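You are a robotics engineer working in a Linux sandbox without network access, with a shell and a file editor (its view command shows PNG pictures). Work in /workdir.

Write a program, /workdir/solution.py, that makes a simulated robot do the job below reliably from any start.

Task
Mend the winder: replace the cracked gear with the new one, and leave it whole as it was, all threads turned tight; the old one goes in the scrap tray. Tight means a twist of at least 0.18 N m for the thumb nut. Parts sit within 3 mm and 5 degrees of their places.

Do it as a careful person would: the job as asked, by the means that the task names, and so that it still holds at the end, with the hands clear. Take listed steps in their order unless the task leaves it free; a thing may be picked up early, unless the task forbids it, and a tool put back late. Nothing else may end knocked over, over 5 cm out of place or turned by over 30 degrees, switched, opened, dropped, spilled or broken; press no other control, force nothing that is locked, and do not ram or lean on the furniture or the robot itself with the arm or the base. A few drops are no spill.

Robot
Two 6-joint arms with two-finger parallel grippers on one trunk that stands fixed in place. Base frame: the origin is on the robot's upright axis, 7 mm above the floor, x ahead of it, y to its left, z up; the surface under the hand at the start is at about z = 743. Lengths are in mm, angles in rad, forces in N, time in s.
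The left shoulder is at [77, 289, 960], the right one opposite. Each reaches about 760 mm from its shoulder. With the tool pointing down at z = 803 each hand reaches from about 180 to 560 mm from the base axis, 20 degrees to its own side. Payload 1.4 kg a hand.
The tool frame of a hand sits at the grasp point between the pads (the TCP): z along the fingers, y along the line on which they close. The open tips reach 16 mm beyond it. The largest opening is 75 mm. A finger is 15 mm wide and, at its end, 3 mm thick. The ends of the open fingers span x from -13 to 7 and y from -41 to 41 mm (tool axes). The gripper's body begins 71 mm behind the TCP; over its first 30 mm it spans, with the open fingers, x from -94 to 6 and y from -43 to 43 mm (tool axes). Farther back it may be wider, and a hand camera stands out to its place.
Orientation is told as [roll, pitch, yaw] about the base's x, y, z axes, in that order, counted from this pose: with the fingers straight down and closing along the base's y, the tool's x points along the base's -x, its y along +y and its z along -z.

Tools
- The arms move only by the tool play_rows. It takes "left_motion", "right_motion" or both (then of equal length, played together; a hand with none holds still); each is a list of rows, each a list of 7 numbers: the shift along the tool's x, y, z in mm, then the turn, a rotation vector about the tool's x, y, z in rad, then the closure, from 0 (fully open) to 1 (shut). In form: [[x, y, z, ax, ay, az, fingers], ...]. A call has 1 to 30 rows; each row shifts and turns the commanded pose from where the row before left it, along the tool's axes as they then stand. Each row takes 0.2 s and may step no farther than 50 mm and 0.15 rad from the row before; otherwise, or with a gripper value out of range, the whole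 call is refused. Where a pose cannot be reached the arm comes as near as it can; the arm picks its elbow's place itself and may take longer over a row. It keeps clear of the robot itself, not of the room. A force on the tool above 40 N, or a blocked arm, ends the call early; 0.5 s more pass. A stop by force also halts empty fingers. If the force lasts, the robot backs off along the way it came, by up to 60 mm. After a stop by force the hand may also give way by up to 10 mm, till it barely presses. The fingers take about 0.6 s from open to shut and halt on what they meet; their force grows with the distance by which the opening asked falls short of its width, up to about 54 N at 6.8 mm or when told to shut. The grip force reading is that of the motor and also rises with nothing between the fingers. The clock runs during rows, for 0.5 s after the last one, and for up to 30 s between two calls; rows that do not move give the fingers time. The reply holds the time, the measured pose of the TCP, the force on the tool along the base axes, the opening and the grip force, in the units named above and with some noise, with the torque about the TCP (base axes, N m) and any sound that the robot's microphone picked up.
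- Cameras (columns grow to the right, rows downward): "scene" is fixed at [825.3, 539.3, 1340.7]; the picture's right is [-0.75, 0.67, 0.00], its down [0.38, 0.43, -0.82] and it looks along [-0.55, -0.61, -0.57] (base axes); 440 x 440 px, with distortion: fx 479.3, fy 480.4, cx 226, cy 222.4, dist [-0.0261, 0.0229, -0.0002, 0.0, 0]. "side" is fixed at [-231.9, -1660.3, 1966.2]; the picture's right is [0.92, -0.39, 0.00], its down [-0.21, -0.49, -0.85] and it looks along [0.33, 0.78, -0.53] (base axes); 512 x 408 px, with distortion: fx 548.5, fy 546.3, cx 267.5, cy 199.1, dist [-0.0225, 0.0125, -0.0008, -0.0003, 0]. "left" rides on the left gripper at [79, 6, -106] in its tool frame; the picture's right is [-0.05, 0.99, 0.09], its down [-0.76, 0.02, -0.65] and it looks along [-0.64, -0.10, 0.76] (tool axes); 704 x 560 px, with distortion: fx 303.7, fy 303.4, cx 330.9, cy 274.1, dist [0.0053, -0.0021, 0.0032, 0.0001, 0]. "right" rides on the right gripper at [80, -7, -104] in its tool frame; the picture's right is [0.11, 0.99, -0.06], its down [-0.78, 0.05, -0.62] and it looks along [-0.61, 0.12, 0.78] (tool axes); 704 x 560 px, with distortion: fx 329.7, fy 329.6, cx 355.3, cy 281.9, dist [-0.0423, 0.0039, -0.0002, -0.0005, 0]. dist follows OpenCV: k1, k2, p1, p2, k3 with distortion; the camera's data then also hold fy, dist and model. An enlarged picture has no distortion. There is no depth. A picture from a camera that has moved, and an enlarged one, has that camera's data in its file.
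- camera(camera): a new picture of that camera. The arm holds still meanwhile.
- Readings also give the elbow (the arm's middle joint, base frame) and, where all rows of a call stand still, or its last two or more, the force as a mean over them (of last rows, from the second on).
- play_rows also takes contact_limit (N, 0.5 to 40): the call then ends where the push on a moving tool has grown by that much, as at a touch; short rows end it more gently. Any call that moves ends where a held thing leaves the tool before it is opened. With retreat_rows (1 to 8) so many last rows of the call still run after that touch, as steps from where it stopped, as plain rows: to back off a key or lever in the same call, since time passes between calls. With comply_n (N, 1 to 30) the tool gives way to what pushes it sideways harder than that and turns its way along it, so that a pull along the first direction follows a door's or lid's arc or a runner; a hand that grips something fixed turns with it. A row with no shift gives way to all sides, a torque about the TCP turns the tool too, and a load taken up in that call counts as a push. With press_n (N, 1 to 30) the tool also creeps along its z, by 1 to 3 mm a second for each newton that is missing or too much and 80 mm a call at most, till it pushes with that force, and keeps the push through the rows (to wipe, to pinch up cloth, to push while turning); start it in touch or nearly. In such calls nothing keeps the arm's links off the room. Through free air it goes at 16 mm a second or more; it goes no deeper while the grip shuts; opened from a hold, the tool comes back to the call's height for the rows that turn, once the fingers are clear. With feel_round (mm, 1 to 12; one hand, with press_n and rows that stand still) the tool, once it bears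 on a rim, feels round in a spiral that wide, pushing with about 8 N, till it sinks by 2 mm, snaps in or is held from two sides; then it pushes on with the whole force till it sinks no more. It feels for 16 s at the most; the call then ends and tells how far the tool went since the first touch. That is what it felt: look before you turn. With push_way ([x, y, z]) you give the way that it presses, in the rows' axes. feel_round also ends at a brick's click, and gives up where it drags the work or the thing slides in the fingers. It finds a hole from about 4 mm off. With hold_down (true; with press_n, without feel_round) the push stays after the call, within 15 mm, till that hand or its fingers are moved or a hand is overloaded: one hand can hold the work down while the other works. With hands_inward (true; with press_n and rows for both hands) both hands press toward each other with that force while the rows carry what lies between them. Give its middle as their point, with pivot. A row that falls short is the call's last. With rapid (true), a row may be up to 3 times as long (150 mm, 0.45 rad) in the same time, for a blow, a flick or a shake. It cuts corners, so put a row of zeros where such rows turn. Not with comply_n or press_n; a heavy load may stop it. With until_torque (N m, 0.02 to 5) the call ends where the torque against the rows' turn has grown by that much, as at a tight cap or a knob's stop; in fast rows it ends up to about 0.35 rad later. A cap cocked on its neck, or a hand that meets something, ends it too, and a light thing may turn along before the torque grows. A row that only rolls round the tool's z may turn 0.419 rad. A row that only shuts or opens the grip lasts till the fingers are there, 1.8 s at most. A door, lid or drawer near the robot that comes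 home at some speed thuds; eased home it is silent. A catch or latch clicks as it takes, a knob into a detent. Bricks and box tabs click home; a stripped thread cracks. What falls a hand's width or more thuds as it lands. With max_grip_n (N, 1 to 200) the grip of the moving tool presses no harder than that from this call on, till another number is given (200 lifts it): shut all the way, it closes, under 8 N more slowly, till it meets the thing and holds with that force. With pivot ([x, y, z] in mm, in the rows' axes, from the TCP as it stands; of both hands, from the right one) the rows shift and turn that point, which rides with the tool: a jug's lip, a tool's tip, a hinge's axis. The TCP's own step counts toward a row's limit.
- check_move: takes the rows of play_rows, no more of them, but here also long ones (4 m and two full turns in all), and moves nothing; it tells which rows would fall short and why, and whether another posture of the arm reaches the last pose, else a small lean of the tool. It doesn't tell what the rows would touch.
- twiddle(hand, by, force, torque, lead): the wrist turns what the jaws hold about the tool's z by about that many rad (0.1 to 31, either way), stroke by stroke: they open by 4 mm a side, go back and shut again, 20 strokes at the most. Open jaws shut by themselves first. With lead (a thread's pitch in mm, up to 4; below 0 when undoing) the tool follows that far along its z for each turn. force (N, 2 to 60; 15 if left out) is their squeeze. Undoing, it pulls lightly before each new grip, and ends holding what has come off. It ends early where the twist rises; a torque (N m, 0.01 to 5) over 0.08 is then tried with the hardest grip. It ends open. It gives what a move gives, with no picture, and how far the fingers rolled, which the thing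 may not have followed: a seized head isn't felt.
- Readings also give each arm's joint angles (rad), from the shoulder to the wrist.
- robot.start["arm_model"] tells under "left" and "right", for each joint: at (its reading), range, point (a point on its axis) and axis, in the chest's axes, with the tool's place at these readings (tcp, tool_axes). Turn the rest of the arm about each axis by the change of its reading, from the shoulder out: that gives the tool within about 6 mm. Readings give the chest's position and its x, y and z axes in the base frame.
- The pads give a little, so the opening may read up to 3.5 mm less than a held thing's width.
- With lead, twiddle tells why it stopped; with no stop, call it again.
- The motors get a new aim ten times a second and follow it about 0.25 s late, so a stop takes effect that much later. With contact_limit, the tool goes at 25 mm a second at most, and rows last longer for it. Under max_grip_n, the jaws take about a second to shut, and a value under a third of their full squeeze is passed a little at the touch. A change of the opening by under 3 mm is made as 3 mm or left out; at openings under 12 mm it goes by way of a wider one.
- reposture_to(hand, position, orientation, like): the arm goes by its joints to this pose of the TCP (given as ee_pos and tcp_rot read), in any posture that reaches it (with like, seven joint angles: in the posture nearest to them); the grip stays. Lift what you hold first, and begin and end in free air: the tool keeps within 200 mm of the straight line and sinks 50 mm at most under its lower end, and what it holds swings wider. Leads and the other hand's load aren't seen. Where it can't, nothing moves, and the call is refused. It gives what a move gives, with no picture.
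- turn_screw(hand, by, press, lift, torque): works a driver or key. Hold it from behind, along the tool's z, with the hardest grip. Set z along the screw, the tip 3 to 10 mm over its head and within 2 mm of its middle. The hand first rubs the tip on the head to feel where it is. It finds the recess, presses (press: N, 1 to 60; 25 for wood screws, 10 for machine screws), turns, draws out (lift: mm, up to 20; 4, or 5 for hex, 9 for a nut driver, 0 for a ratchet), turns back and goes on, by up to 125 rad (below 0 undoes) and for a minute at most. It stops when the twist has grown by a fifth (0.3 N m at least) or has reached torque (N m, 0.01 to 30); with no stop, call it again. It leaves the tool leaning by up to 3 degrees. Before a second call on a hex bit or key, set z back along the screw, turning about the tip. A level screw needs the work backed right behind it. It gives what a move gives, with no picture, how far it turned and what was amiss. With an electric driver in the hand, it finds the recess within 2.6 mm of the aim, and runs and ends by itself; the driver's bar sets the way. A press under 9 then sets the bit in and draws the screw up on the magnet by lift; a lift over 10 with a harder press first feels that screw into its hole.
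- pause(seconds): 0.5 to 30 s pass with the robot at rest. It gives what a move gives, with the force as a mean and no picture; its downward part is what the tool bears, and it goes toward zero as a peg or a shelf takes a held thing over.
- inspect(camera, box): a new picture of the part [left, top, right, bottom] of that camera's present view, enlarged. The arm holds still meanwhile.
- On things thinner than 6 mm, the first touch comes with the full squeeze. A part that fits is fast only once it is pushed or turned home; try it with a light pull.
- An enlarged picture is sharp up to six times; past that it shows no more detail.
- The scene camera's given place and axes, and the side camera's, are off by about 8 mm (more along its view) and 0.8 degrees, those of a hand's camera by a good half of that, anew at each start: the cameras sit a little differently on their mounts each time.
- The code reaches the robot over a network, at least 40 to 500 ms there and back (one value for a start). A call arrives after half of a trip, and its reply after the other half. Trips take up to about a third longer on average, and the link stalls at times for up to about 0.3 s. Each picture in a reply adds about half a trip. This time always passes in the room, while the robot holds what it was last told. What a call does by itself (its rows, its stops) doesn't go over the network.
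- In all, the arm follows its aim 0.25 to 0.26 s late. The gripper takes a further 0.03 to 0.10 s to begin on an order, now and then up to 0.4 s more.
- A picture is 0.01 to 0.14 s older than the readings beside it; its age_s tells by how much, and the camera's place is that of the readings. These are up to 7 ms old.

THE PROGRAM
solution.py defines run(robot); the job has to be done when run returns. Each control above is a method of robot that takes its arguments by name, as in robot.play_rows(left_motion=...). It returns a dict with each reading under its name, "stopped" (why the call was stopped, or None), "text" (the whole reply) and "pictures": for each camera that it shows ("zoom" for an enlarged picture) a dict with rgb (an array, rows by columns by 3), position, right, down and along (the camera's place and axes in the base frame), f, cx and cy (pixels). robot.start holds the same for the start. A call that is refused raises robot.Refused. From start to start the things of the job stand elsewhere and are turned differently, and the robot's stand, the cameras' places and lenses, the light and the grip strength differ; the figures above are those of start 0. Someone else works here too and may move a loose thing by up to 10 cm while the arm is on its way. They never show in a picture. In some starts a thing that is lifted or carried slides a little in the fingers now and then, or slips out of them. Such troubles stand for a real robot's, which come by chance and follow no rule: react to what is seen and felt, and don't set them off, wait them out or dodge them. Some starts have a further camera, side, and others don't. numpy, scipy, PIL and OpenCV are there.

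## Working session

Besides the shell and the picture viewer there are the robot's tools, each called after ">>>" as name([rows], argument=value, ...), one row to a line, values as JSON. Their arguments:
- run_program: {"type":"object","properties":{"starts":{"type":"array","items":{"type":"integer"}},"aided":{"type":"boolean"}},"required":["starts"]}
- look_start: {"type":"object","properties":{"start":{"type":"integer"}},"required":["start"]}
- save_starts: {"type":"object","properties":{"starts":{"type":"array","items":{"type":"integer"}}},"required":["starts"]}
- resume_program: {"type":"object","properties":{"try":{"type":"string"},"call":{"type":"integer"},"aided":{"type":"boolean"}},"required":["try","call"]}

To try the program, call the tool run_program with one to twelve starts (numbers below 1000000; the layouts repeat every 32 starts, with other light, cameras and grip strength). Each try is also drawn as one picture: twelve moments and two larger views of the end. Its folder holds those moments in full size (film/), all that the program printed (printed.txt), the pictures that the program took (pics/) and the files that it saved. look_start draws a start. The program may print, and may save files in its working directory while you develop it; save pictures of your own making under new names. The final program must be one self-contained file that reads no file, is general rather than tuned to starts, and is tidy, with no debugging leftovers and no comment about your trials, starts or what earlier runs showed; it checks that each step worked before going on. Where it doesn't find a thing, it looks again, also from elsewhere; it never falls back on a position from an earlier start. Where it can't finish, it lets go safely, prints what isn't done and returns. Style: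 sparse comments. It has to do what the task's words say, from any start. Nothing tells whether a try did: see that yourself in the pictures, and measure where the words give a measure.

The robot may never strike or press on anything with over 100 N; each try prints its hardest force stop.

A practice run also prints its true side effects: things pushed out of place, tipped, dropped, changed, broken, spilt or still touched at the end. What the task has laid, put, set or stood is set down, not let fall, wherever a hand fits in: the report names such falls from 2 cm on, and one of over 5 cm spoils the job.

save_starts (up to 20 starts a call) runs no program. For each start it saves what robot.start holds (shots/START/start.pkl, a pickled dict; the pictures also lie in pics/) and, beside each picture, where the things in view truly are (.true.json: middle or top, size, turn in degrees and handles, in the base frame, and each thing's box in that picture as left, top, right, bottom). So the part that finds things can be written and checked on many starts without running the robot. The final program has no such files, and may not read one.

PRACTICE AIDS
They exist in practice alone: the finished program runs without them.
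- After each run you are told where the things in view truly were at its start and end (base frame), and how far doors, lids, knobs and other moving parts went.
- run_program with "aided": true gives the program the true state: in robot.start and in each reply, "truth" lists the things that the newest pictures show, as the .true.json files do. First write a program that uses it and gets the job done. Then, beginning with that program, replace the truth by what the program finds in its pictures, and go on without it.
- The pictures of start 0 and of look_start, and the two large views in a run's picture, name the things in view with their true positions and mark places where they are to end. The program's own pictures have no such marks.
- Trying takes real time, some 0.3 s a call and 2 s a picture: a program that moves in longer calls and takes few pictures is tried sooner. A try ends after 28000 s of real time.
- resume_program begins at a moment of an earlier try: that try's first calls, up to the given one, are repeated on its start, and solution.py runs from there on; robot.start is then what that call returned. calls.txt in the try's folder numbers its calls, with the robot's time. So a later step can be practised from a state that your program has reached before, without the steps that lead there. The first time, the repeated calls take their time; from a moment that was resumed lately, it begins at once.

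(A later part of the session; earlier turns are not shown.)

```bash
cd /workdir && cat src/search.py src/plan.py
```

```text
def grid(xs, ys):
    return [at(x, y) for x in xs for y in ys]


def spun(poses, step, span=2 * np.pi):
    return [T @ at(yaw=a) for T in poses for a in np.linspace(0, span, int(np.ceil(span / step)), endpoint=False)]


def attitudes(count=130):
    return [at(yaw=2.4 * k) @ pose(rot([0, np.arccos(1 - (2 * k + 1) / count), 0])) for k in range(count)]


def ground(view, P):
    """Log colours at these points of the camera's frame, and which of them are in sight."""
    uv = view.project(P).astype(np.float32)
    free = cv2.remap(view.free, uv[..., 0], uv[..., 1], cv2.INTER_LINEAR)
    return np.log(view.colours(uv) + 20), (free > 0.99) & (P[..., 2] > 50)


def clutter(view, eye, table):
    """Which cells of the table are in sight, and on which something seems to lie."""
    colours, seen = ground(view, apply(eye, Terrain.points(table)))
    contrast = cv2.morphologyEx(colours, cv2.MORPH_GRADIENT, np.ones((3, 3))).max(2)
    return seen, cv2.morphologyEx((seen & (contrast > 0.16)).astype(np.uint8), cv2.MORPH_CLOSE, np.ones((9, 9))) > 0


class Search(Planner):
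    """Finds the winder, the free table, and things that aren't where they were."""

    def stand_over(self, hand, point, height=200, back=130, turn=0.0, reach=500):
        self.use(hand)
        x, y, _ = point - hand.chain.foot
        swing = np.arctan2(y, x)
        p = apply(at(*hand.chain.foot[:2], point[2] + height, swing), (np.clip(np.hypot(x, y) - back, 210, reach), 0, 0))
        self.travel(hand, tool(p, swing + turn, 0.05), True)

    def get_sight(self, hand, point, radius):
        P = apply(inv(hand.camera), point + np.c_[circle(radius, n=8), np.zeros(8)])
        if np.any(np.abs(P[:, :2]) > P[:, 2:] * (1.0, 0.8)) or P[:, 2].mean() > 380:
            self.stand_over(hand, point, 150, 30)

    def lookouts(self, *points):
        for stand in ((150, 20, 0), (190, 120, 0.7), (190, 120, -0.7), (170, -50, 0)):
            for rank in range(2):
                for point in points:
                    hands = [h for h in self.hands if h.held] or self.hands
                    for hand in sorted(hands, key=lambda h: np.linalg.norm(point - h.chain.foot))[rank:rank + 1]:
                        if rank == 0 or np.linalg.norm((point - hand.chain.foot)[:2]) < 600:
                            self.stand_over(hand, point, *stand)
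                            yield hand

    def spot_winder(self, hand):
        view, was = hand.picture(), self.base.pose
        view.blank(self.hiders(hand, *[t for t in self.things if t is not hand.held]))
        places = [at(z=self.table) @ T for T in grid(range(280, 660, 110), range(-390, 400, 130))]
        for T in self.scan(hand, view, winder_sketch(), spun(places, 0.14), 75, 2, keep=8):
            self.move_winder(T)
            score, shift, *_ = self.match_winder(hand, view, self.base.middle, np.r_[[20] * 3, [0.05] * 3])
            T = hand.camera @ shift @ inv(hand.camera) @ T
            if was is None:
                T = nudge(T, np.r_[0, 0, 0, np.cross(T[:3, 2], (0, 0, 1))], apply(hand.pose, hand.chain.wrist))
            self.move_winder(at(*T[:2, 3], (T if was is None else was)[2, 3], yaw_of(T)))
            if score > FAIR and self.look(hand, self.base):
                return True
        self.move_winder(was)
        return False

    def square_up(self, hand, gear):
        """Of the turns that look alike at the teeth, takes the one that fits the gear's square."""
        view, eye = hand.picture(gear.middle, 36), inv(hand.camera)
        guesses = [Guess(gear.shape[2:], eye @ gear.pose @ at(yaw=k * np.pi / 7), [0.5, 0.5, 0.5, 0.005, 0.005, 0.005],
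                         about=(0, 0, 28)) for k in range(-3, 4)]
        for guess in guesses:
            refine(view, [guess], eye[:3, :3], self.hiders(hand, gear), reaches=(8, 4))
        scores = [g.score for g in guesses]
        log("square", np.array(scores))
        if max(scores) > GOOD:
            gear.pose = gear.pose @ at(yaw=(np.argmax(scores) - 3) * np.pi / 7)

    def spot_in_hand(self, hand):
        """Finds a part that has slid far in the fingers."""
        thing, pad = hand.held, apply(hand.pose, (0, 0, 10))
        view = hand.picture(thing.middle - (0, 0, 10), thing.radius + 35)
        slid = [nudge(at(z=-down) @ thing.pose, np.r_[0, 0, 0, turn * hand.pose[:3, 1]], pad)
                for down in np.arange(0, thing.high[2] / 2, 7) for turn in np.arange(-6, 7) * 0.12]
        score, T = self.match(hand, view, thing, slid, 15, 0.3)
        log("IN HAND", score, gap(T, thing.pose) * DEG)
        if score > FAIR:
            thing.pose, hand.grip = T, inv(hand.pose) @ T

    def ways_to_lie(self, thing, place):
        """Groups of poses that the thing may have about this place."""
        span = {self.old: np.pi / 7, self.new: np.pi / 7, self.nut: 0.1}.get(thing, thing.period)
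        wide = (-45, 0, 45) if thing.radius > 70 else (0,)
        on_winder = thing.askew and np.all(np.abs(apply(inv(self.base.pose), place)[:2]) < (170, 120))
        places = [at(*place[:2], self.table) @ T for T in grid(wide, wide)]
        yield spun([at(z=z) @ T for T in places for z in ((0, 20, 40) if on_winder else (0,))], 0.14, span)
        if thing is self.bridge:
            groups = [[R @ pose(rot([roll, 0, 0])) for R in spun([at()], 0.14)] for roll in (-1, -0.5, 0.5, 1, np.pi / 2)]
        else:
            groups = [spun(attitudes(), 0.35, 0.1 if thing is self.cone else span)]
        for turns in groups * thing.askew:
            yield [at(z=z) @ T @ R @ at(*-thing.centre) for T in places for z in (18, 42)[:1 + on_winder] for R in turns]

    def best_match(self, hand, view, thing, groups, reach, unseen):
        return max((self.match(hand, view, thing, starts, reach, unseen) for starts in groups), key=lambda fit: fit[0])

    def recognise(self, hand, thing, place):
        self.get_sight(hand, place, 0)
        view, was = hand.picture(place, thing.radius + 55), thing.pose
        view.blank(self.hiders(hand, thing, *[t for t in self.things if thing.askew and (t.seated or t is self.tray)]))
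        score, T = self.best_match(hand, view, thing, self.ways_to_lie(thing, place), 35 if thing.radius > 70 else 65, 0.3)
        if score > FAIR:
            thing.pose = T
            self.get_sight(hand, thing.middle, thing.radius)
            view = hand.picture(thing.middle, thing.radius + 25)
            # The bridge looks much the same end for end, and shifted along itself.
            likes = spun([T @ at(x) for x in range(-56, 57, 28)], np.pi) if thing is self.bridge else [T]
            score, thing.pose = self.best_match(hand, view, thing, [[T] for T in likes], 25, 0.0)
            yellowed = view.warmth().colours(view.project(apply(inv(hand.camera), [[thing.middle]]))).mean() > 170
            twin = thing in (self.old, self.new) and yellowed != (thing is self.old)
            log("recognise", thing.name, round(score, 2), yellowed, rel_str(self, thing))
            if score > (GOOD + 0.17 if thing is self.tray else GOOD) and not twin:
                self.size_up(hand, thing)
                return True
        thing.pose = was
        return False

    def size_up(self, hand, thing):
        """Notes how a thing lies that has just been found."""
        if thing.askew and tilt_of(thing.pose) < 0.15 and abs(thing.pose[2, 3] - self.table) < 8:
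            self.level(hand, thing)
        thing.fallen = bool(thing.askew and tilt_of(thing.pose) > (0.6 if thing.neck else 0.3))
        if thing is self.new and not thing.askew:
            self.square_up(hand, thing)

    def level(self, hand, thing):
        """Takes the thing as standing flat on the table, if that fits the picture."""
        found, eye = thing.pose, hand.camera[:3, 3]
        ray = found[:3, 3] - eye
        thing.pose, thing.askew = at(*eye + ray * (self.table - eye[2]) / ray[2], yaw_of(found)), False
        if thing is self.bridge and tilt_of(found) > 0.04 or not self.look(hand, thing):
            thing.pose, thing.askew = found, True

    def sweep(self, hand, thing, view):
        """Takes a close look at what lies unexplained on the table, the nearest first."""
        near = (self.base if thing.pose is None else thing).middle
        view = copy(view)
        view.blank(self.hiders(hand, thing))
        spots = Terrain.points(self.table)[clutter(view, inv(hand.camera), self.table)[1] & self.top]
        reach = np.min([np.linalg.norm((spots - h.chain.foot)[:, :2], axis=1) for h in self.hands], 0)
        spots = spots[(np.linalg.norm(spots - near, axis=1) < 420) & (reach < 700)]
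        for _ in range(5):
            close = []
            while len(spots) and np.sum(close) < thing.radius * 2.5:
                spots = np.delete(spots, np.flatnonzero(close), 0)
                first = spots[np.argsort(np.linalg.norm(spots - near, axis=1))[:1]]
                close = np.linalg.norm(spots - first, axis=1) < min(2 * thing.radius, 130)
            if not len(spots):
                break
            if self.recognise(hand, thing, spots[close].mean(0)):
                return True
            spots = spots[~close]
        return False

    def rummage(self, hand, thing):
        """Looks below where a part was last, then on the table, then on the winder and in the tray."""
        nooks = [*apply(self.base.pose, [(-80, 0, 0), (0, 0, 0), (80, 0, 0)]), self.tray.pose[:3, 3]]
        nooks.sort(key=lambda p: np.linalg.norm(p - thing.middle))
        return (self.recognise(hand, thing, np.r_[thing.middle[:2], self.table + 10]) or self.sweep(hand, thing, hand.picture())
                or any(self.recognise(hand, thing, place) for place in nooks))

    def find(self, thing):
        sides = apply(self.base.pose, [(230, 30, 0), (-230, 30, 0)])
        for k, hand in enumerate(self.lookouts(*(sides if thing.pose is None else [np.r_[thing.middle[:2], self.table]]))):
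            thing.askew |= k > 1 and thing in self.parts and thing.pose is not None
            if thing is self.base:
                found = self.look(hand, thing) or self.spot_winder(hand)
            elif thing.askew:
                self.look(hand, self.base)
                found = self.rummage(hand, thing)
            else:
                self.look(hand, self.base)
                found = thing.pose is not None and self.look(hand, thing, reach=20) or self.sweep(hand, thing, hand.picture())
            if found:
                thing.lost = False
                return
        raise Trouble(f"the {thing.name} can't be found")

    def take_stock(self, *points):
        """Makes sure that nobody has moved the loose things round these points."""
        for thing in filter(self.stands, [self.tray, *self.parts]):
            if np.linalg.norm((points - thing.middle)[:, :2], axis=1).min() < 150 + thing.radius:
                was, hands = thing.pose, sorted(self.hands, key=lambda h: np.linalg.norm(h.pose[:3, 3] - thing.middle))
                eyes = chain((h for h in hands if self.in_sight(h, thing)), islice(self.lookouts(thing.middle), 1))
                seen = any(self.look(hand, thing, reach=20) for hand in eyes)
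                thing.pose = was
                if not seen:
                    raise Mishap(f"the {thing.name} isn't where it was", thing)

    def overview(self, hand):
        """Adds a whole picture to what is known of the table and of the leaflet that stands on it."""
        view, bench = hand.picture(), self.base.pose
        view.blank(self.hiders(hand, self.leaflet))
        self.overviews.append((view, inv(hand.camera)))
        starts = [bench @ T @ at(yaw=a) for T in grid((-100, 0, 100), (100, 180, 260)) for a in np.linspace(-0.5, 0.5, 17)]
        card = Thing("card", self.leaflet.shape[:1])
        for T in self.scan(hand, view, card.shape, starts, 65, keep=3):
            self.sheets.append(self.match(hand, view, card, [T], 12, 0.5))
        votes = [s + sum(t ** 3 for t, B in self.sheets if np.linalg.norm(gap(A, B)[:2]) < 20) for s, A in self.sheets]
        if max(votes, default=0) > GOOD:
            T = self.sheets[np.argmax(votes)][1]
            self.leaflet.pose = at(*T[:2, 3], self.table, yaw_of(T))
        self.map_table()
        return view

    def table_edge(self):
        """The line nearest to the winder along which the colour steps in all overviews, as a frame."""
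        y, x = np.mgrid[-60:-330:-2, -400:401:8]
        frames = [self.base.pose @ at(yaw=a) for a in np.arange(-0.6, 0.6, 0.009)]
        votes = 0
        for view, eye in self.overviews:
            lines = []
            for T in frames:
                colours, seen = ground(view, apply(eye @ T, np.dstack([x, y, 0 * x])))
                seen = seen[4:] & seen[:-4]
                steps = np.clip(colours[4:] - colours[:-4], -0.12, 0.12) * seen[..., None]
                lines.append(np.linalg.norm(steps.sum(1), axis=1) / (seen.sum(1) + 25))
            votes = votes + cv2.dilate(np.array(lines), np.ones((3, 3)))
        first = np.argmax(votes.max(0) >= 0.75 * votes.max())
        votes[:, first + 4:] = 0
        turn, row = np.unravel_index(votes.argmax(), votes.shape)
        return frames[turn] @ at(y=y[row + 2, 0])

    def map_table(self):
        cells = Terrain.points(self.table)
        self.top = apply(inv(self.table_edge()), cells)[..., 1] > 8
        bare = np.zeros_like(self.top)
        for view, eye in self.overviews:
            seen, busy = clutter(view, eye, self.table)
            bare |= cv2.erode((seen & ~busy).astype(np.uint8), np.ones((5, 5))) > 0
        labels = cv2.connectedComponents((bare & self.top).astype(np.uint8), connectivity=4)[1]
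        beside = np.all(np.abs(apply(inv(self.base.pose), cells)[..., :2]) < (150, 90), 2)
        self.bare = np.isin(labels, labels[beside & (labels > 0)])

    def survey(self):
        for hand in self.hands:
            self.check_mount(hand)
            hand.open(3)
        if not any(self.spot_winder(hand) for hand in chain(self.hands, self.first_lookouts())):
            raise Trouble("the winder can't be found")
        for hand in self.hands:
            if self.look(hand, self.base):
                self.overview(hand)
        for hand, side in zip(self.hands, (-1, 1)):
            self.stand_over(hand, apply(self.base.pose, (side * 170, 20, 0)), back=90, reach=440)
            hand.feel_friction()
            self.look(hand, self.base)
            view = self.overview(hand)
            for thing in (self.tray, self.new):
                thing.lost = thing.pose is None and not self.sweep(hand, thing, view)

    def first_lookouts(self):
        for ahead, turn in ((60, 0.5), (0, -1.0), (50, 0.5)):
            for hand in self.hands:
                self.travel(hand, nudge(hand.pose, np.array([ahead, 0, 0, 0, 0, turn])))
                yield hand


SIGHT_LINES = np.concatenate([np.linspace((80, 0, -105), (20, y, -20), 30) for y in (-12, 0, 12)])
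Plan = namedtuple("Plan", "cost hand grasp jaws goal")
Stroke = namedtuple("Stroke", "hand grasp low high")


def grasp_on(handle, yaw, lean):
    G = tool((0, 0, 0), yaw, lean)
    pad, tips = apply(G, (-min(8 * abs(lean), 2.5), 0, 11)), apply(G, [(-7.2, 0, 16), (5.1, 0, 16)])
    return at(handle.x - pad[0], handle.y - pad[1], handle.z - tips[:, 2].min()) @ G


def edge_grasps(bar, spare):
    """Grasps on a bar that has rolled: by its sides, by two opposite edges, or by its faces."""
    for k, handle in enumerate(bar.handles):
        for roll in (*np.arange(-3, 4) / 4, np.pi / 2, -np.pi / 2):
            rise = bar.high[1] * abs(np.sin(roll))
            edges = Handle(0, 0, -1 - rise if abs(roll) < 1 else 8, (bar.high - bar.low)[1:] @ np.abs(rot([roll, 0, 0])[1, 1:]))
            for yaw in (0, np.pi):
                for lean in np.arange(-2, 4) * 0.25:
                    G = pose(rot([roll, 0, 0]), bar.centre + (handle.x, 0, 0)) @ grasp_on(edges, yaw, lean)
                    if (tilt := tilt_of(bar.pose @ G @ pose(DOWN))) < 0.9:
                        yield k / 2 + tilt ** 2 + np.sin(2 * roll) ** 2, G, edges.jaws(spare)


def grasps_on(thing, cramped):
    """All grasps, each with its cost and the jaws' widths. The awkward ones serve only to get out of a tight place."""
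    spare = 12 if cramped else 24
    if thing.fallen and not thing.neck:
        return edge_grasps(thing, spare)
    if thing.fallen:
        x, y, _ = thing.pose[:3, 2]
        grasps = [inv(thing.pose) @ tool(apply(thing.pose, thing.neck[:3]), np.arctan2(y, x) + flip, lean) @ at(z=-10)
                  for flip in (0, np.pi) for lean in np.arange(-4, 6) * 0.15]
        return [(tilt_of(G @ pose(DOWN)), G, thing.neck.jaws(spare)) for G in grasps]
    yaws = np.arange(24) * np.pi / 12 if thing.neck else (0, np.pi)
    return [(k + 2 * (lean - 0.25) ** 2, grasp_on(handle, yaw, lean), handle.jaws(spare))
            for k, handle in enumerate(thing.handles if cramped else thing.handles[:1 if thing.neck else 3])
            for yaw in yaws for lean in np.arange(-5 if cramped else -1, 6) * 0.15]


def room_for(opening):
    return np.r_[hand_points(opening), SIGHT_LINES]


def strain(hand, T, rise, least=0.08):
    """How awkward a tool pose is for the arm; infinite if it can't rise that far from there."""
    cost = 0.0
    for z in (rise, 0):
        q = hand.joints(at(z=z) @ T, 1)
        room = hand.chain.room(q)
        if room < least:
            return np.inf
        cost += 0.015 / room + 0.06 * q[5] ** 2 + 0.15 * q[4] ** 2
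    ahead = clearance(hand.chain.forward(q))
    return cost + 2 / ahead + sum(alike(T, B) for B in hand.balked) if ahead > 80 * least else np.inf


def alike(A, B):
    return np.linalg.norm(gap(A, B) / ([28] * 3 + [0.29] * 3)) < 1


def varied(plans, count=5):
    """The first few plans for each hand whose grasps differ."""
    kept = []
    for plan in plans:
        grasps = [p.grasp for p in kept if p.hand is plan.hand]
        if len(grasps) < count and not any(alike(plan.grasp, G) for G in grasps):
            kept.append(plan)
    return kept


class Planner(Sight):
    """Chooses hands, grasps, places and ways."""

    def __init__(self, robot):
        super().__init__(robot)
        self.overviews, self.sheets, self.top, self.bare = [], [], None, None

    def options(self, thing, T, choices=None, cramped=False):
        """The ways to hold the thing at this pose, the easiest first."""
        if choices is None:
            own = Terrain([thing], -np.inf, 2)
            choices = [Plan(cost, hand, G, jaws, T) for cost, G, jaws in grasps_on(thing, cramped)
                       if own.depth(apply(thing.pose @ G, hand_points(jaws.opening))) < 0 for hand in self.hands]
        held = bool(self.holder(thing))
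        others = Terrain(self.known(thing), self.table, 2 if cramped else 6)
        rise = 20 if cramped else max(thing.high[2] - thing.handles[0].z, thing.depth) + 15
        sunk = max(3 * thing.askew, self.table - thing.bottom(T)) + 3 * held
        found = []
        for cost, hand, grasp, jaws, _ in choices:
            cost += strain(hand, T @ grasp, rise, 0.04 if held or cramped else 0.08)
            if cost < np.inf and others.depth(apply(T @ grasp, room_for(jaws.opening))) < 1 + sunk:
                found.append(Plan(cost, hand, grasp, jaws, T))
        return sorted(found, key=lambda p: p.cost)

    def holds(self, thing, cramped=False):
        hand = self.holder(thing)
        return [Plan(0, hand, inv(hand.grip), thing.jaws, thing.pose)] if hand else self.options(thing, thing.pose, None, cramped)

    def direct(self, thing, goals, choices):
        return min((p for goal in goals for p in self.options(thing, goal, choices)), key=lambda p: p.cost, default=None)

    def seats(self, thing):
        """The poses in which the thing fits the winder as its gears now stand."""
        wheel, gear = (yaw_of(inv(self.base.pose) @ t.pose) * t.seated for t in (self.wheel, self.new))
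        spin = {self.new: wrap(-wheel * 40 / 14, np.pi / 7), self.crank: wrap(wheel, np.pi / 2), self.cone: wrap(gear, np.pi / 2)}
        turns = np.arange(0, 2 * np.pi - 0.01, thing.period or np.pi / 3)
        return [self.base.pose @ thing.seat @ at(yaw=turn + spin.get(thing, 0)) for turn in turns]

    def span(self, hand, grasp, terrain):
        """The widest turn that the hand can make on the thumb nut with this grasp."""
        seat, turns, P = self.base.pose @ self.nut.seat, np.arange(-16, 17) * 0.1, hand_points(46)
        x, y, _ = -apply(inv(seat), hand.chain.foot)
        grasp = at(yaw=np.arctan2(y, x) - yaw_of(grasp @ pose(DOWN))) @ grasp
        poses = [seat @ at(yaw=turn) @ grasp for turn in turns]
        free = [strain(hand, T, 38) < np.inf and terrain.depth(apply(T, P)) < 0 for T in poses]
        runs = list(accumulate(free, lambda run, ok: (run + 1) * ok))
        last = int(np.argmax(runs))
        return Stroke(hand, grasp, turns[last] - 0.1 * (runs[last] - 1), turns[last])

    def stroke(self):
        terrain = Terrain(self.known(self.nut), self.table, 4)
        held = [(hand, inv(hand.grip)) for hand in self.hands if hand.held is self.nut]
        grasps = held or [(hand, grasp_on(self.nut.handles[0], 0, 0.1 * k)) for hand in self.hands for k in range(7)]
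        best = max((self.span(*g, terrain) for g in grasps), key=lambda s: s.high - s.low - 1.2 * tilt_of(s.grasp @ pose(DOWN)))
        if best.high - best.low < (0 if held else 0.3):
            raise Trouble("no hand can turn the thumb nut")
        return best

    def reserved(self, thing):
        """Points that the hands and the bridge will need once this thing is out of the way."""
        with self.without(thing, *[t for t in self.parts if t.seated]):
            hand, grasp, low, high = self.stroke()
            tools = [self.base.pose @ self.nut.seat @ at(yaw=turn) @ grasp for turn in np.arange(low, high, 0.2)]
            for other in self.parts:
                holds = [] if other is thing else self.holds(other) or self.holds(other, True)
                plan = self.direct(other, self.seats(other), holds)
                tools += [plan.goal @ plan.grasp, other.pose @ plan.grasp] if plan else [p.goal @ p.grasp for p in holds[:1]]
        P = [apply(T, room_for(60)) for T in tools]
        if self.bridge.seated and self.old.seated and thing is not self.bridge:
            with self.without(thing, *[t for t in self.parts if t.seated]):
                for plan in islice(self.spots(self.bridge), 1):
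                    P += [apply(plan.goal @ plan.grasp, hand_points(60)), apply(plan.goal, self.bridge.points)]
        return np.concatenate(P)

    def spots(self, thing, near=None, stance=np.eye(4)):
        """Plans to put the thing on the table in this stance, the better ones first."""
        stance = at(z=-thing.bottom(stance)) @ stance
        for cramped, margin in ((False, 6), (True, 6), (True, 2)):
            choices = varied(p for p in self.holds(thing, cramped)
                             if apply(stance @ p.grasp, hand_points(p.jaws.opening))[:, 2].min() > -4)
            terrain = Terrain(self.known(thing), self.table - 4, 2 * margin - 1)
            for batch in self.rank_spots(thing, choices, near, stance, margin) if choices else ():
                plans = [p._replace(cost=p.cost + strain(p.hand, p.goal @ p.grasp, 60)) for p in batch
                         if terrain.depth(apply(p.goal @ p.grasp, room_for(p.jaws.opening))) < 0]
                yield from sorted([p for p in plans if p.cost < np.inf], key=lambda p: p.cost)[:1]

    def rank_spots(self, thing, choices, near, stance, margin):
        """Batches of rough plans for places where the thing fits, ever sparser as they get worse."""
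        bare = self.bare & (Terrain(self.known(thing), self.table, 0).grid < self.table + 1)
        needed, spare = self.reserved(thing), np.ones_like(bare)
        spare[tuple(Terrain.cells(needed[needed[:, 2] < self.table + thing.high[2] + 10]).T[::-1])] = False
        bare, spare = (2 * cv2.distanceTransform(m.astype(np.uint8), cv2.DIST_L2, 3).clip(0, 500) for m in (bare, spare))
        places = apply(self.base.pose, [(x, y, 0) for x in range(-400, 401, 12) for y in range(-220, 130, 6)])
        remote = np.linalg.norm((places - (thing.middle if near is None else near))[:, :2], axis=1) / 500
        remote += np.maximum(0, TRUNK + 165 - places[:, 0]) / 200
        stances, costs = [at(yaw=yaw_of(self.base.pose) + k * np.pi / 24) @ stance for k in range(48)], []
        for T in stances:
            u, v = np.moveaxis(Terrain.cells(places[:, None, :2] + thinned(apply(T, thing.points)[:, :2], 8)), 2, 0)
            room, clear = bare[v, u].min(1), spare[v, u].min(1)
            cost = remote + 7 / (room + 2) + 5 / (clear + 3) + 2 * (clear < 13)
            for own, hand, grasp, *_ in choices:
                x, y, _ = (places + apply(T @ grasp, hand.chain.wrist) - hand.chain.foot).T
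                spin, far = wrap(yaw_of(T @ grasp @ pose(DOWN)) - np.arctan2(y, x)), np.hypot(x, y)
                # A part that stays lying has to lie across the arm, where the wrist can tip it.
                across = (tilt_of(T) <= thing.steady) | (np.abs(x * T[0, 2] + y * T[1, 2]) < 0.2 * far)
                fits = across & (room > margin) & (np.abs(spin) < 2.3) & (places[:, 0] + clearance(T @ grasp) > -25)
                costs.append(np.where(fits, cost + own + 0.06 * spin ** 2 + (far / 500 - 0.66) ** 2, np.inf))
        costs = np.reshape(costs, (len(stances), len(choices), len(places)))
        order = np.argsort(costs, None)[:np.isfinite(costs).sum()]
        ranks = np.unique(np.geomspace(100, 100 + costs.size, 4000).astype(int)) - 100
        for batch in np.array_split(order[ranks[ranks < len(order)]], 20):
            yield [choices[j]._replace(cost=costs[i, j, k], goal=at(*places[k]) @ stances[i])
                   for i, j, k in zip(*np.unravel_index(batch, costs.shape))]

    def travel(self, hand, goal, high=False):
        """Takes the hand and its load over all that is in the way, to just above the goal."""
        terrain = Terrain(self.known(hand.held), self.table + (90 if high and not hand.held else 10), 16)
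        P = np.r_[hand_points(round(float(hand.reading("width")))), hand_points(round(75 * (1 - hand.closure))), hand_points(0)]
        if hand.held:
            P = np.r_[P, apply(hand.grip, hand.held.points)]

        def lifted(T):
            for _ in range(20):
                T = at(x=max(0, -clearance(hand.chain.forward(hand.joints(T, 1))))) @ T
                T = at(z=max(0, terrain.depth(apply(T, P)) + 12)) @ T
                q = hand.joints(T, 2)
                if hand.chain.room(q) > 0.04:
                    return T
                T = nudge(T, np.r_[0, 0, 0, rot([0, 0, q[0]]) @ (0, -0.05, 0)])
            raise Trouble(f"the {hand.side} arm can't reach far enough")

        start, end = lifted(hand.pose), lifted(goal)
        if gap(start, hand.pose)[2] > 10 or hand.adrift:
            hand.glide(start, 8, learn=not hand.adrift)
        if hand.adrift:
            hand.regain_aim()
        a, b = hand.joints(start), hand.joints(end)
        if np.abs(b - a).max() < 0.01:
            return
        n = int(np.max(np.abs(b - a) / (0.055, 0.06, 0.08, 0.1, 0.1, 0.11))) + 2
        across = [hand.model(q, hand.errors) for q in np.linspace(a, b, n + 1)]
        tops = maximum_filter1d([T[2, 3] + terrain.depth(apply(T, P)) + 17 for T in across], 3)
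        across = [lifted(at(z=max(0, z - T[2, 3])) @ T) for z, T in zip(tops, across)]
        if not hand.follow(line(hand.pose, across[0], 12) + across + line(across[-1], end, 12)):
            hand.balked.append(goal)
            raise Mishap(f"the {hand.side} arm was stopped on its way")

    def rest(self, hand):
        side = np.sign(hand.chain.foot[1])
        goal = tool((255, 380 * side, self.table + 200), 0.35 * side, 0.1)
        if np.linalg.norm(gap(goal, hand.pose)[:3]) > 40:
            self.travel(hand, goal, True)

    def use(self, hand):
        for other in self.hands:
            if other is not hand:
                self.rest(other)
```

```bash
cd /workdir && cat src/sight.py src/things.py src/hand.py
```

```text
GOOD, FAIR = 0.45, 0.35
TABLE_HEIGHT = 743.0


class Sight:
    """What is known of the things on the bench, kept up to date from the hands' cameras."""

    def __init__(self, robot):
        self.robot = robot
        self.hands = [Hand(robot, side) for side in ("left", "right")]
        self.base = Thing("winder", base_shape(), at())
        self.wheel = Thing("large gear", wheel_shape(), at(WHEEL_X, 0, 20))
        self.old, self.new = (Part(name, gear_shape(), at(GEAR_X, 0, 20), np.pi, 32, 0.2, [(0, 0, 13, 21)], (0, 0, 5, 46), 1.0)
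                              for name in ("cracked gear", "new gear"))
        self.new.seated = False
        self.bridge = Part("bridge", bridge_shape(), at(0, 0, 33), 2 * np.pi, 20, 1.9,
                           [(x, 0, 1, 38) for x in sorted(range(-90, 91, 30), key=abs)], steady=1.0)
        self.nut = Part("thumb nut", nut_shape(), at(STUD_X, 0, 41), 0, 8.7, 0.15, [(0, 0, 5, 27)], (0, 0, 14, 27))
        self.crank = Part("crank", crank_shape(), at(WHEEL_X, 0, 42), 2 * np.pi, 11, 0.8,
                          [(0, 0, 2.5, 30), (0, -34, 21, 16)], (0, -34, 28, 16))
        self.cone = Part("cone", cone_shape(), at(GEAR_X, 0, 42), np.pi, 11, 1.0,
                         [(0, 0, 45, 39), (0, 0, 70, 37)], (0, 0, 50, 39))
        self.tray = Thing("scrap tray", tray_shape(), period=np.pi)
        self.leaflet = Thing("leaflet", leaflet_shape())
        self.parts = [self.old, self.new, self.bridge, self.nut, self.crank, self.cone]
        self.things = [self.base, self.wheel, *self.parts, self.tray, self.leaflet]
        self.ignored = []

    @property
    def table(self):
        return TABLE_HEIGHT if self.base.pose is None else self.base.pose[2, 3]

    def known(self, *but):
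        return [t for t in self.things if t.pose is not None and t not in (*but, *self.ignored)]

    def holder(self, thing):
        return next((hand for hand in self.hands if hand.held is thing), None)

    def stands(self, thing):
        return not (thing.seated or thing.askew or self.holder(thing)) and thing.pose[2, 3] < self.table + 10

    def scrapped(self):
        return not self.holder(self.old) and np.all(np.abs(apply(inv(self.tray.pose), self.old.middle)) < (55, 40, 32))

    @contextmanager
    def without(self, *things):
        before, self.ignored = self.ignored, [*self.ignored, *things]
        try:
            yield
        finally:
            self.ignored = before

    def move_winder(self, T):
        for thing in self.things[::-1]:
            if thing.seated:
                seat = thing.seat if thing.pose is None else inv(self.base.pose) @ thing.pose
                thing.pose = None if T is None else T @ seat

    def hiders(self, hand, *but):
        eye = inv(hand.camera)
        return [(finger_shape(float(hand.reading("width"))), inv(hand.mount)),
                *[(t.shape, eye @ t.pose) for t in self.known(*but) if not t.lost]]

    def in_sight(self, hand, thing):
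        T = inv(hand.camera) @ thing.pose
        seen, whole = (len(hand.lens.outline(thing.shape, T, hiders, 3000, border))
                       for hiders, border in ((self.hiders(hand, thing), 5), ((), -9999)))
        return np.linalg.norm(T[:3, 3]) < 450 and seen > 0.7 * whole

    def check_mount(self, hand):
        """Finds where the camera truly sits, from how it sees the fingers."""
        hand.open(38)
        view = hand.picture(apply(hand.pose, (-10, 0, 0)), 45)
        shape, told = finger_shape(float(hand.reading("width"))), inv(hand.told_mount)
        guesses = []
        for z in (-12, -6, 0, 6, 12):
            T = at(z=z) @ told
            guesses.append(Guess(shape, view.slide([(shape, T)], 90)[1] @ T, [5, 5, 7, 0.004, 0.004, 0.004], told))
            refine(view, guesses[-1:], np.eye(3))
        best = max(guesses, key=lambda g: g.score)
        if best.score < GOOD:
            raise Trouble(f"the {hand.side} camera doesn't show the fingers")
        hand.mount = inv(best.pose)

    def match_winder(self, hand, view, point, doubt):
        """The best fit of the winder near where it is expected: score, shift, its spread, and the parts' fits."""
        eye = inv(hand.camera)
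        pivot = apply(eye, point)
        parts = [t for t in self.known() if t.seated]
        hiders = self.hiders(hand, self.leaflet, *parts)
        reach = int(np.clip((5 + 3 * doubt[:3].max()) * view.f / pivot[2], 12, 240))
        twist = min(doubt[3:].max(), 0.05)
        best = None
        for turn in (0, twist, -twist, 2 * twist, -2 * twist):
            start = nudge(np.eye(4), np.r_[0, 0, 0, turn * unit(pivot)], pivot)
            start = view.slide([(t.shape, start @ eye @ t.pose) for t in parts], reach, hiders, 3 + reach // 100)[1] @ start
            guesses = {t: Guess(t.shape, start @ eye @ t.pose, self.seat_slack(t)) for t in parts}
            shift, spread = refine(view, list(guesses.values()), eye[:3, :3], hiders, 2 * doubt + ([3] * 3 + [0.01] * 3),
                                   pivot, (16, 12, 6, 3) if reach > 60 else (10, 6, 3))
            score = sum(g.score * g.count for g in guesses.values()) / (sum(g.count for g in guesses.values()) + 30)
            if best is None or score > best[0]:
                best = score, shift @ start, spread, guesses
            if score > GOOD + 0.08:
                break
        return best

    def seat_slack(self, thing):
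        if thing is self.base:
            return [1e-5] * 6
        return [0.3, 0.3, 4 if thing is self.nut else 0.1, 0.002, 0.002, 0.003 if thing is self.bridge else 0.03]

    def sight_winder(self, hand, view, point):
        score, shift, spread, guesses = self.match_winder(hand, view, point, hand.doubt(point))
        if score < (FAIR if any(t.lost and t.askew for t in self.parts) else GOOD):
            return False
        camera = hand.camera @ inv(shift)
        hand.calibrate(camera @ inv(hand.mount), point, np.hypot(spread, [0.15] * 3 + [0.002] * 3))
        for thing, guess in guesses.items():
            if guess.score > GOOD and guess.count > 60 and thing in (self.wheel, self.old, self.new, self.crank, self.cone):
                thing.pose = thing.pose @ at(yaw=yaw_of(inv(thing.pose) @ camera @ guess.pose))
        return True

    def scan(self, hand, view, shape, poses, reach, scale=3, hiders=(), keep=4):
        """Slides the shape about each pose, level and by up to reach mm. Returns the poses that match best."""
        camera, found = hand.camera, []
        eye, middle = inv(camera), np.mean([s.low + s.high for s in shape if s.drawn], 0) / 2
        for T in poses:
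            p = apply(eye @ T, middle)
            pixels = int(min(reach * view.f / max(p[2], 50), 300))
            if p[2] > 50 and np.all(np.abs(view.project(p) - view.size / 2) < view.size / 2 + pixels):
                score, shift = view.slide([(shape, eye @ T)], pixels, hiders, scale)
                was, ray = camera[:3, :3] @ p, camera[:3, :3] @ apply(shift, p)
                found.append((score, pose(p=ray * was[2] / min(ray[2], -1) - was) @ T))
        best = []
        for _, T in sorted(found, key=lambda f: -f[0]):
            if len(best) < keep and all(np.linalg.norm(gap(T, B) / ([reach / 2] * 3 + [0.2] * 3)) > 1 for B in best):
                best.append(T)
        return best

    def match(self, hand, view, thing, starts, reach, unseen=1.0):
        """The best fit of one thing within reach, in mm, of any of the given poses: score and pose."""
        eye = inv(hand.camera)
        hiders = self.hiders(hand, self.leaflet, thing)
        view = view.warmth() if thing is self.tray else view
        firm = thing is hand.held and len(starts) == 1
        loose = not firm and (thing.askew or thing is hand.held)
        if firm:
            across = hand.pose[:3, 1] * [1, 1, 0]
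            axes, about = rot([0, 0, np.arctan2(-across[0], across[1])]), apply(inv(hand.grip), (0, 0, 10))
            slack = [3, 0.7, 2, 0.02, 0.06, 0.02 if thing is self.bridge else 0.1]
        elif loose:
            axes, about, slack = np.eye(3), thing.centre, [reach] * 3 + [0.25] * 3
        else:
            axes, about, slack = np.eye(3), (0, 0, 0), [*[0.4 if thing.seated else reach] * 2, 2, 0.01, 0.01, 0.2]
        scale, keep, reaches = (5, 16, (24, 16, 10, 6, 3)) if loose and len(starts) > 1 else (3, 4, (12, 6, 3))
        guesses = [Guess(thing.shape, eye @ T, slack, eye @ starts[0] if firm else None, about)
                   for T in [starts[0], *self.scan(hand, view, thing.shape, starts, reach, scale, hiders * (len(starts) < 99), keep)]]
        for guess in guesses:
            refine(view, [guess], eye[:3, :3] @ axes, hiders, reaches=reaches)
        scores = [np.sqrt(g.score * g.weakest(unseen)) * g.count / (g.count + 10) for g in guesses]
        if thing.askew and thing is not hand.held:
            scores = [s * (thing.bottom(hand.camera @ g.pose) > self.table - 9) for s, g in zip(scores, guesses)]
        return max(scores), hand.camera @ guesses[np.argmax(scores)].pose

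    def look(self, hand, thing, point=None, radius=None, reach=8):
        """Takes a close picture and updates the hand and the thing from it. Tells whether the thing was seen."""
        point = thing.middle if point is None else point
        near = np.all(np.abs(apply(inv(self.base.pose), point)[:2]) < (125, 70))
        view = hand.picture(point, radius or max(thing.radius + reach + 2, 70 if near else 40))
        if thing is self.base:
            return self.sight_winder(hand, view, point)
        if near and not (self.sight_winder(hand, view, point) or self.sight_winder(hand, hand.picture(), point)):
            raise Mishap("the winder isn't where it was", self.base)
        if thing is hand.held:
            thing.pose = hand.pose @ hand.grip
        score, T = self.match(hand, view, thing, [thing.pose], reach)
        seen = score > (GOOD if thing is self.tray else FAIR)
        if seen and not thing.seated:
            thing.pose = T
            if thing is hand.held:
                hand.grip = inv(hand.pose) @ T
        elif seen and thing is self.nut:
            thing.pose = thing.pose @ at(z=gap(T, thing.pose)[2])
        return seen


Jaws = namedtuple("Jaws", "width opening")


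class Handle(namedtuple("Handle", "x y z width")):
    def jaws(self, spare=24):
        return Jaws(self.width, self.width + spare)


class Thing:
    """A thing on the bench. Seat: its place on the winder; period: the turn after which it looks the same.
    Askew: it may lie anyhow, on anything; fallen: it is off its foot."""

    def __init__(self, name, shape, seat=None, period=2 * np.pi):
        self.name, self.shape, self.seat, self.period = name, shape, seat, period
        self.pose, self.seated = None, seat is not None
        self.lost = self.askew = self.fallen = False
        self.low, self.high = np.min([s.low for s in shape], 0), np.max([s.high for s in shape], 0)
        self.centre, self.radius = (self.low + self.high) / 2, np.linalg.norm(self.high - self.low) / 2
        self.points = surface(shape, 6)

    @property
    def middle(self):
        return apply(self.pose, self.centre)

    def bottom(self, T):
        return apply(T, self.points)[:, 2].min()


class Part(Thing):
    """Depth: how far it is lifted to come free. Upright, it is held with the fingertips at its first handle,
    or at another in a tight place; fallen, by its neck. From a tilt under steady it rights itself."""

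    def __init__(self, name, shape, seat, period, depth, weight, handles, neck=None, steady=0.4):
        super().__init__(name, shape, seat, period)
        self.depth, self.weight, self.steady = depth, weight, steady
        self.handles, self.neck = [Handle(*h) for h in handles], neck and Handle(*neck)
        self.jaws = self.handles[0].jaws()


def surface(shape, spacing):
    """Points along all edges of a shape."""
    ends = np.concatenate([s.edges[:, :2] for s in shape])
    return thinned(np.concatenate([np.linspace(a, b, int(np.linalg.norm(b - a) / spacing) + 2) for a, b in ends]), spacing / 2)


def thinned(P, spacing):
    return P[np.unique(np.round(P / spacing), axis=0, return_index=True)[1]]


@lru_cache(None)
def hand_points(opening):
    body = [prism(rect(x, x + 26, -y, y), -130, -56) for x in range(-96, 0, 26) for y in (25, 50, 72)]
    camera = [prism(rect(8, 104, -y, y), -135, -88) for y in (10, 28)]
    wrist = [lathe((r, -135), x=-44) for r in (60, 105)]
    return np.r_[surface(finger_shape(opening)[:2], 3), surface(body + camera + wrist, 8)]


class Terrain:
    """Heights of the things on the table, each grown sideways by a margin."""

    def __init__(self, things, table, margin):
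        self.grid = np.full((900, 500), table, np.float32)
        blocks = [apply(t.pose, s.edges[:, 0]) for t in things for s in t.shape if len(s.faces)]
        for P in sorted(blocks, key=lambda P: P[:, 2].max()):
            cv2.fillConvexPoly(self.grid, cv2.convexHull(self.cells(P)), float(P[:, 2].max()))
        size = 2 * round(margin / 2) + 1
        self.grid = cv2.dilate(self.grid, cv2.getStructuringElement(cv2.MORPH_ELLIPSE, (size, size)))

    @staticmethod
    def cells(P):
        return np.clip(np.round((P[..., :2] + (0, 900)) / 2), 0, (499, 899)).astype(np.int32)

    @staticmethod
    def points(z):
        y, x = np.mgrid[-900:900:2, 0:1000:2]
        return np.dstack([x, y, np.full(x.shape, z)])

    def depth(self, P):
        """How far the points have to rise to be clear."""
        u, v = self.cells(P).T
        return float(np.max(self.grid[v, u] - P[:, 2]))


FRICTION = np.array([6, 26, 19, 18, 20, 13]) * 1e-3
STIFFNESS = np.array([80, 80, 80, 10, 10, 5]) * 1e3
PLAY = np.array([4, 2, 2, 3, 3, 2]) * 1e-3
TRUNK = 158
BULK = np.array([(x, side * y, z) for x, y, z in ((104, 28, -88), (104, 28, -135), (8, 72, -56), (8, 72, -130),
                                                  (-96, 72, -56), (-96, 72, -130), (-10, 35, -240)) for side in (1, -1)])


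def clearance(T):
    """How far a hand at this pose is ahead of the robot's body."""
    return apply(T, BULK)[:, 0].min() - TRUNK


class Trouble(Exception):
    """The job can't go on."""


class Mishap(Trouble):
    """A step has to be begun anew, after a search for the thing that was lost in it."""

    def __init__(self, text, lost=None):
        super().__init__(text)
        if lost:
            lost.lost = True


class Hand:
    """An arm that learns its own friction and, from pictures, how far its readings are off."""

    def __init__(self, robot, side):
        self.robot, self.side, self.reply = robot, side, robot.start
        self.chain = Chain(robot.start, side)
        self.aim, self.adrift = read_pose(robot.start, side), False
        self.q = self.chain.solve(self.aim)
        self.lens = View(robot.start["pictures"][side])
        self.mount = self.told_mount = inv(self.aim) @ self.lens.pose
        self.closure, self.held, self.grip, self.balked = 0.0, None, None, []
        self.friction, self.bias = FRICTION.copy(), np.zeros(6)
        # Joint offsets, sag of the three bends, place of the arm's foot, and play that changes on the way.
        self.errors = np.zeros(21)
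        self.cov = np.diag(np.r_[[0.04] * 6, [0.02] * 3, 20, 20, 12, 0.006, 0.006, 0.05, PLAY] ** 2)

    def reading(self, name):
        return np.array(self.reply[f"{self.side}_{name}"])

    def model(self, q, errors):
        frames = self.chain.frames(q)
        weight = apply(frames[-1], self.chain.wrist)
        levers = np.array([(weight - T[:3, 3]) @ frames[0][:3, 0] for T in frames[1:4]]) / 400
        bent = q + errors[:6] + errors[15:] + np.r_[0, errors[6:9] * levers, 0, 0]
        return nudge(self.chain.forward(bent), errors[9:15], self.chain.foot)

    @property
    def pose(self):
        return self.model(self.q, self.errors)

    @property
    def camera(self):
        return self.pose @ self.mount

    def joints(self, goal, rounds=4):
        q = self.chain.solve(goal)
        for _ in range(rounds):
            q = self.chain.solve(goal @ inv(self.model(q, self.errors)) @ self.chain.forward(q))
        return q

    def slopes(self, arm):
        now = self.pose @ arm
        return np.array([gap(self.model(self.q, self.errors + d) @ arm, now) for d in 1e-4 * np.eye(21)]).T / 1e-4

    def doubt(self, point):
        J = self.slopes(inv(self.pose) @ pose(p=point))
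        return np.sqrt(np.diag(J @ self.cov @ J.T))

    def calibrate(self, seen, point, spread):
        arm, prior = inv(seen) @ pose(p=point), self.errors
        self.cov[15:, 15:] += np.diag(PLAY ** 2 / 4)
        for _ in range(2):
            J = self.slopes(arm)
            gain = self.cov @ J.T @ np.linalg.inv(J @ self.cov @ J.T + np.diag(spread ** 2))
            self.errors = prior + gain @ (gap(seen @ arm, self.pose @ arm) + J @ (self.errors - prior))
        self.cov -= gain @ J @ self.cov

    def loosen(self, point, shift, turn):
        """Allows for the winder having crept about this point."""
        x, y, _ = self.chain.foot - point
        ways = np.zeros((3, 21))
        ways[:, [9, 10, 14]] = [[shift, 0, 0], [0, shift, 0], [-y * turn, x * turn, turn]]
        self.cov += ways.T @ ways

    def moved_to(self, reading):
        q = self.chain.solve(reading)
        kept = np.exp(-np.sum((q - self.q) ** 2) / 0.15)
        fade = np.r_[np.ones(15), np.full(6, kept)]
        self.q, self.errors, self.cov = q, self.errors * fade, self.cov * np.outer(fade, fade)
        self.cov[15:, 15:] += np.diag(PLAY ** 2 * (1 - kept ** 2))
        if self.held:
            self.held.pose = self.pose @ self.grip

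    def call(self, control, **arguments):
        self.reply = getattr(self.robot, control)(**arguments)
        self.moved_to(read_pose(self.reply, self.side))

    def picture(self, point=None, radius=None):
        if point is None:
            view = View(self.robot.camera(camera=self.side)["pictures"][self.side])
        else:
            p, size = apply(inv(self.camera), point), self.lens.size
            scale = self.lens.f / max(p[2], 30)
            half = size / 2 * np.clip(2 * radius * scale / size[1], 1 / 6, 1)
            middle = np.clip(p[:2] * scale + self.lens.c, half, size - half)
            box = [int(v) for v in (*(middle - half), *(middle + half))]
            view = View(self.robot.inspect(camera=self.side, box=box)["pictures"]["zoom"])
        self.moved_to(view.pose @ inv(self.told_mount))
        return view

    def play(self, qs, **options):
        """Commands these joint angles, a row each. Tells whether all of them ran."""
        rows = []
        for q in qs:
            goal = self.chain.forward(np.clip(q, self.chain.low, self.chain.high))
            for T in line(self.aim, at(x=max(0, -clearance(goal))) @ goal, 48, 0.148):
                step = inv(self.aim) @ T
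                shift, turn = step[:3, 3].round(1), rotvec(step).round(4)
                self.aim = self.aim @ pose(rot(turn), shift)
                rows.append([float(v) for v in (*shift, *turn, self.closure)])
        for k in range(0, len(rows), 30):
            self.call("play_rows", **{self.side + "_motion": rows[k:k + 30]}, **options)
            stopped = self.reply["stopped"] or "out of reach" in self.reply["text"]
            if stopped:
                self.aim, self.adrift = read_pose(self.reply, self.side), True
            if self.held and self.reading("width") < self.held.jaws.width - 9:
                thing, self.held = self.held, None
                thing.askew = True
                raise Mishap(f"the {thing.name} slipped from the fingers", thing)
            if stopped:
                return False
        return True

    def regain_aim(self):
        """After a stop the commanded pose is known only roughly; a move to a stated pose fixes it."""
        self.aim, self.adrift = read_pose(self.reply, self.side), False
        self.call("reposture_to", hand=self.side, position=self.reading("ee_pos").tolist(),
                  orientation=self.reading("tcp_rot").tolist(), like=self.reading("joint angles").tolist())

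    def lead(self, way, pull=0.0):
        """How far the command has to lead the joints for them to move that way, pulling up with this force."""
        pull += self.held.weight if self.held else 0
        return self.bias + way * self.friction + self.chain.jacobian(self.q)[2] * pull / STIFFNESS

    def feel_friction(self):
        middle, down, lags = self.q, np.array([1, 1, 1, -1, 1, 1]), []
        for way in (down, -down) * 2:
            path = np.linspace(self.q + way * self.friction, middle + way * (self.friction + 0.035), 9)
            self.play([*path, path[-1]])
            lags.append(path[-1] - self.q)
        self.bias = np.mean(lags, 0)
        self.friction = np.mean(np.abs(lags - self.bias), 0)
        self.relax()

    def relax(self):
        return self.play([self.q + self.bias])

    def arrive(self, rows, q, way, learn=False, **options):
        """Plays the rows, then eases off. In free air, what is missing corrects the friction's figures."""
        done = self.play(rows + [rows[-1]] * 2 + [q + self.lead(0)] * 2, **options)
        if done and learn:
            short = np.clip(q - self.q, -0.012, 0.012) * (np.abs(way) == 1)
            self.bias = self.bias + 0.35 * short
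            self.friction = np.clip(self.friction + 0.35 * way * short, 0.3 * FRICTION, 2.5 * FRICTION)
        return done

    def follow(self, poses, pull=0.0, **options):
        """Moves through the poses, each joint's command leading by what its friction holds it back."""
        qs = np.array([self.q] + [self.joints(T) for T in poses])
        k = np.arange(len(poses))
        ways = np.clip((qs[np.minimum(k + 2, len(poses))] - qs[np.maximum(k - 1, 0)]) / 0.006, -1, 1)
        return self.arrive(list(qs[1:] + self.lead(ways, pull)), qs[-1], ways[-1], **options)

    def glide(self, goal, pace=5.0, **how):
        return self.follow(line(self.pose, goal, pace), **how)

    def settle(self, goal, rise, beyond=0.0, push=0.0, learn=False):
        """Comes down on the goal from above, each joint from a known side; then goes on beyond it, or pushes."""
        q, top = self.joints(goal), self.joints(at(z=rise) @ goal)
        way = np.where(q - self.joints(at(z=8) @ goal) < -0.002, -1, 1)
        slack = way * np.maximum(0, 0.014 - way * (q - top))
        rows = [self.q + (top - self.q) * k + self.lead(np.clip((top - self.q) / 0.006, -1, 1)) for k in (0.5, 1)]
        rows += [top - slack + self.lead(-way)] * 2 + [top - slack + self.lead(way)]
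        qs = [self.joints(at(z=z) @ goal) for z in np.linspace(rise, -beyond, int((rise + beyond) / 4) + 2)]
        rows += list(qs + self.lead(way)) + [qs[-1] + self.lead(way, -f) for f in np.arange(push, 0, -1.5)[::-1]]
        return self.arrive(rows, qs[-1], way, learn)

    def feel_round(self, aim, radius, push):
        """Circles about the aim under a light push, so that a part that bears on a rim finds its hole."""
        k = np.linspace(0, 1, 49)[1:, None]
        spiral = radius * np.minimum(k / 0.8, (1 - k) / 0.2) * np.tile(circle(1, n=8), (6, 1))
        self.follow([at(x, y) @ aim for x, y in spiral], pull=-push)

    def open(self, width):
        self.closure = float(np.clip(1 - width / 75, 0, 1))
        self.play([self.q + self.bias] * 3)

    def shut(self, force):
        self.closure = 1.0
        self.play([self.q + self.bias] * 7, max_grip_n=force)
        return float(self.reading("width"))
```

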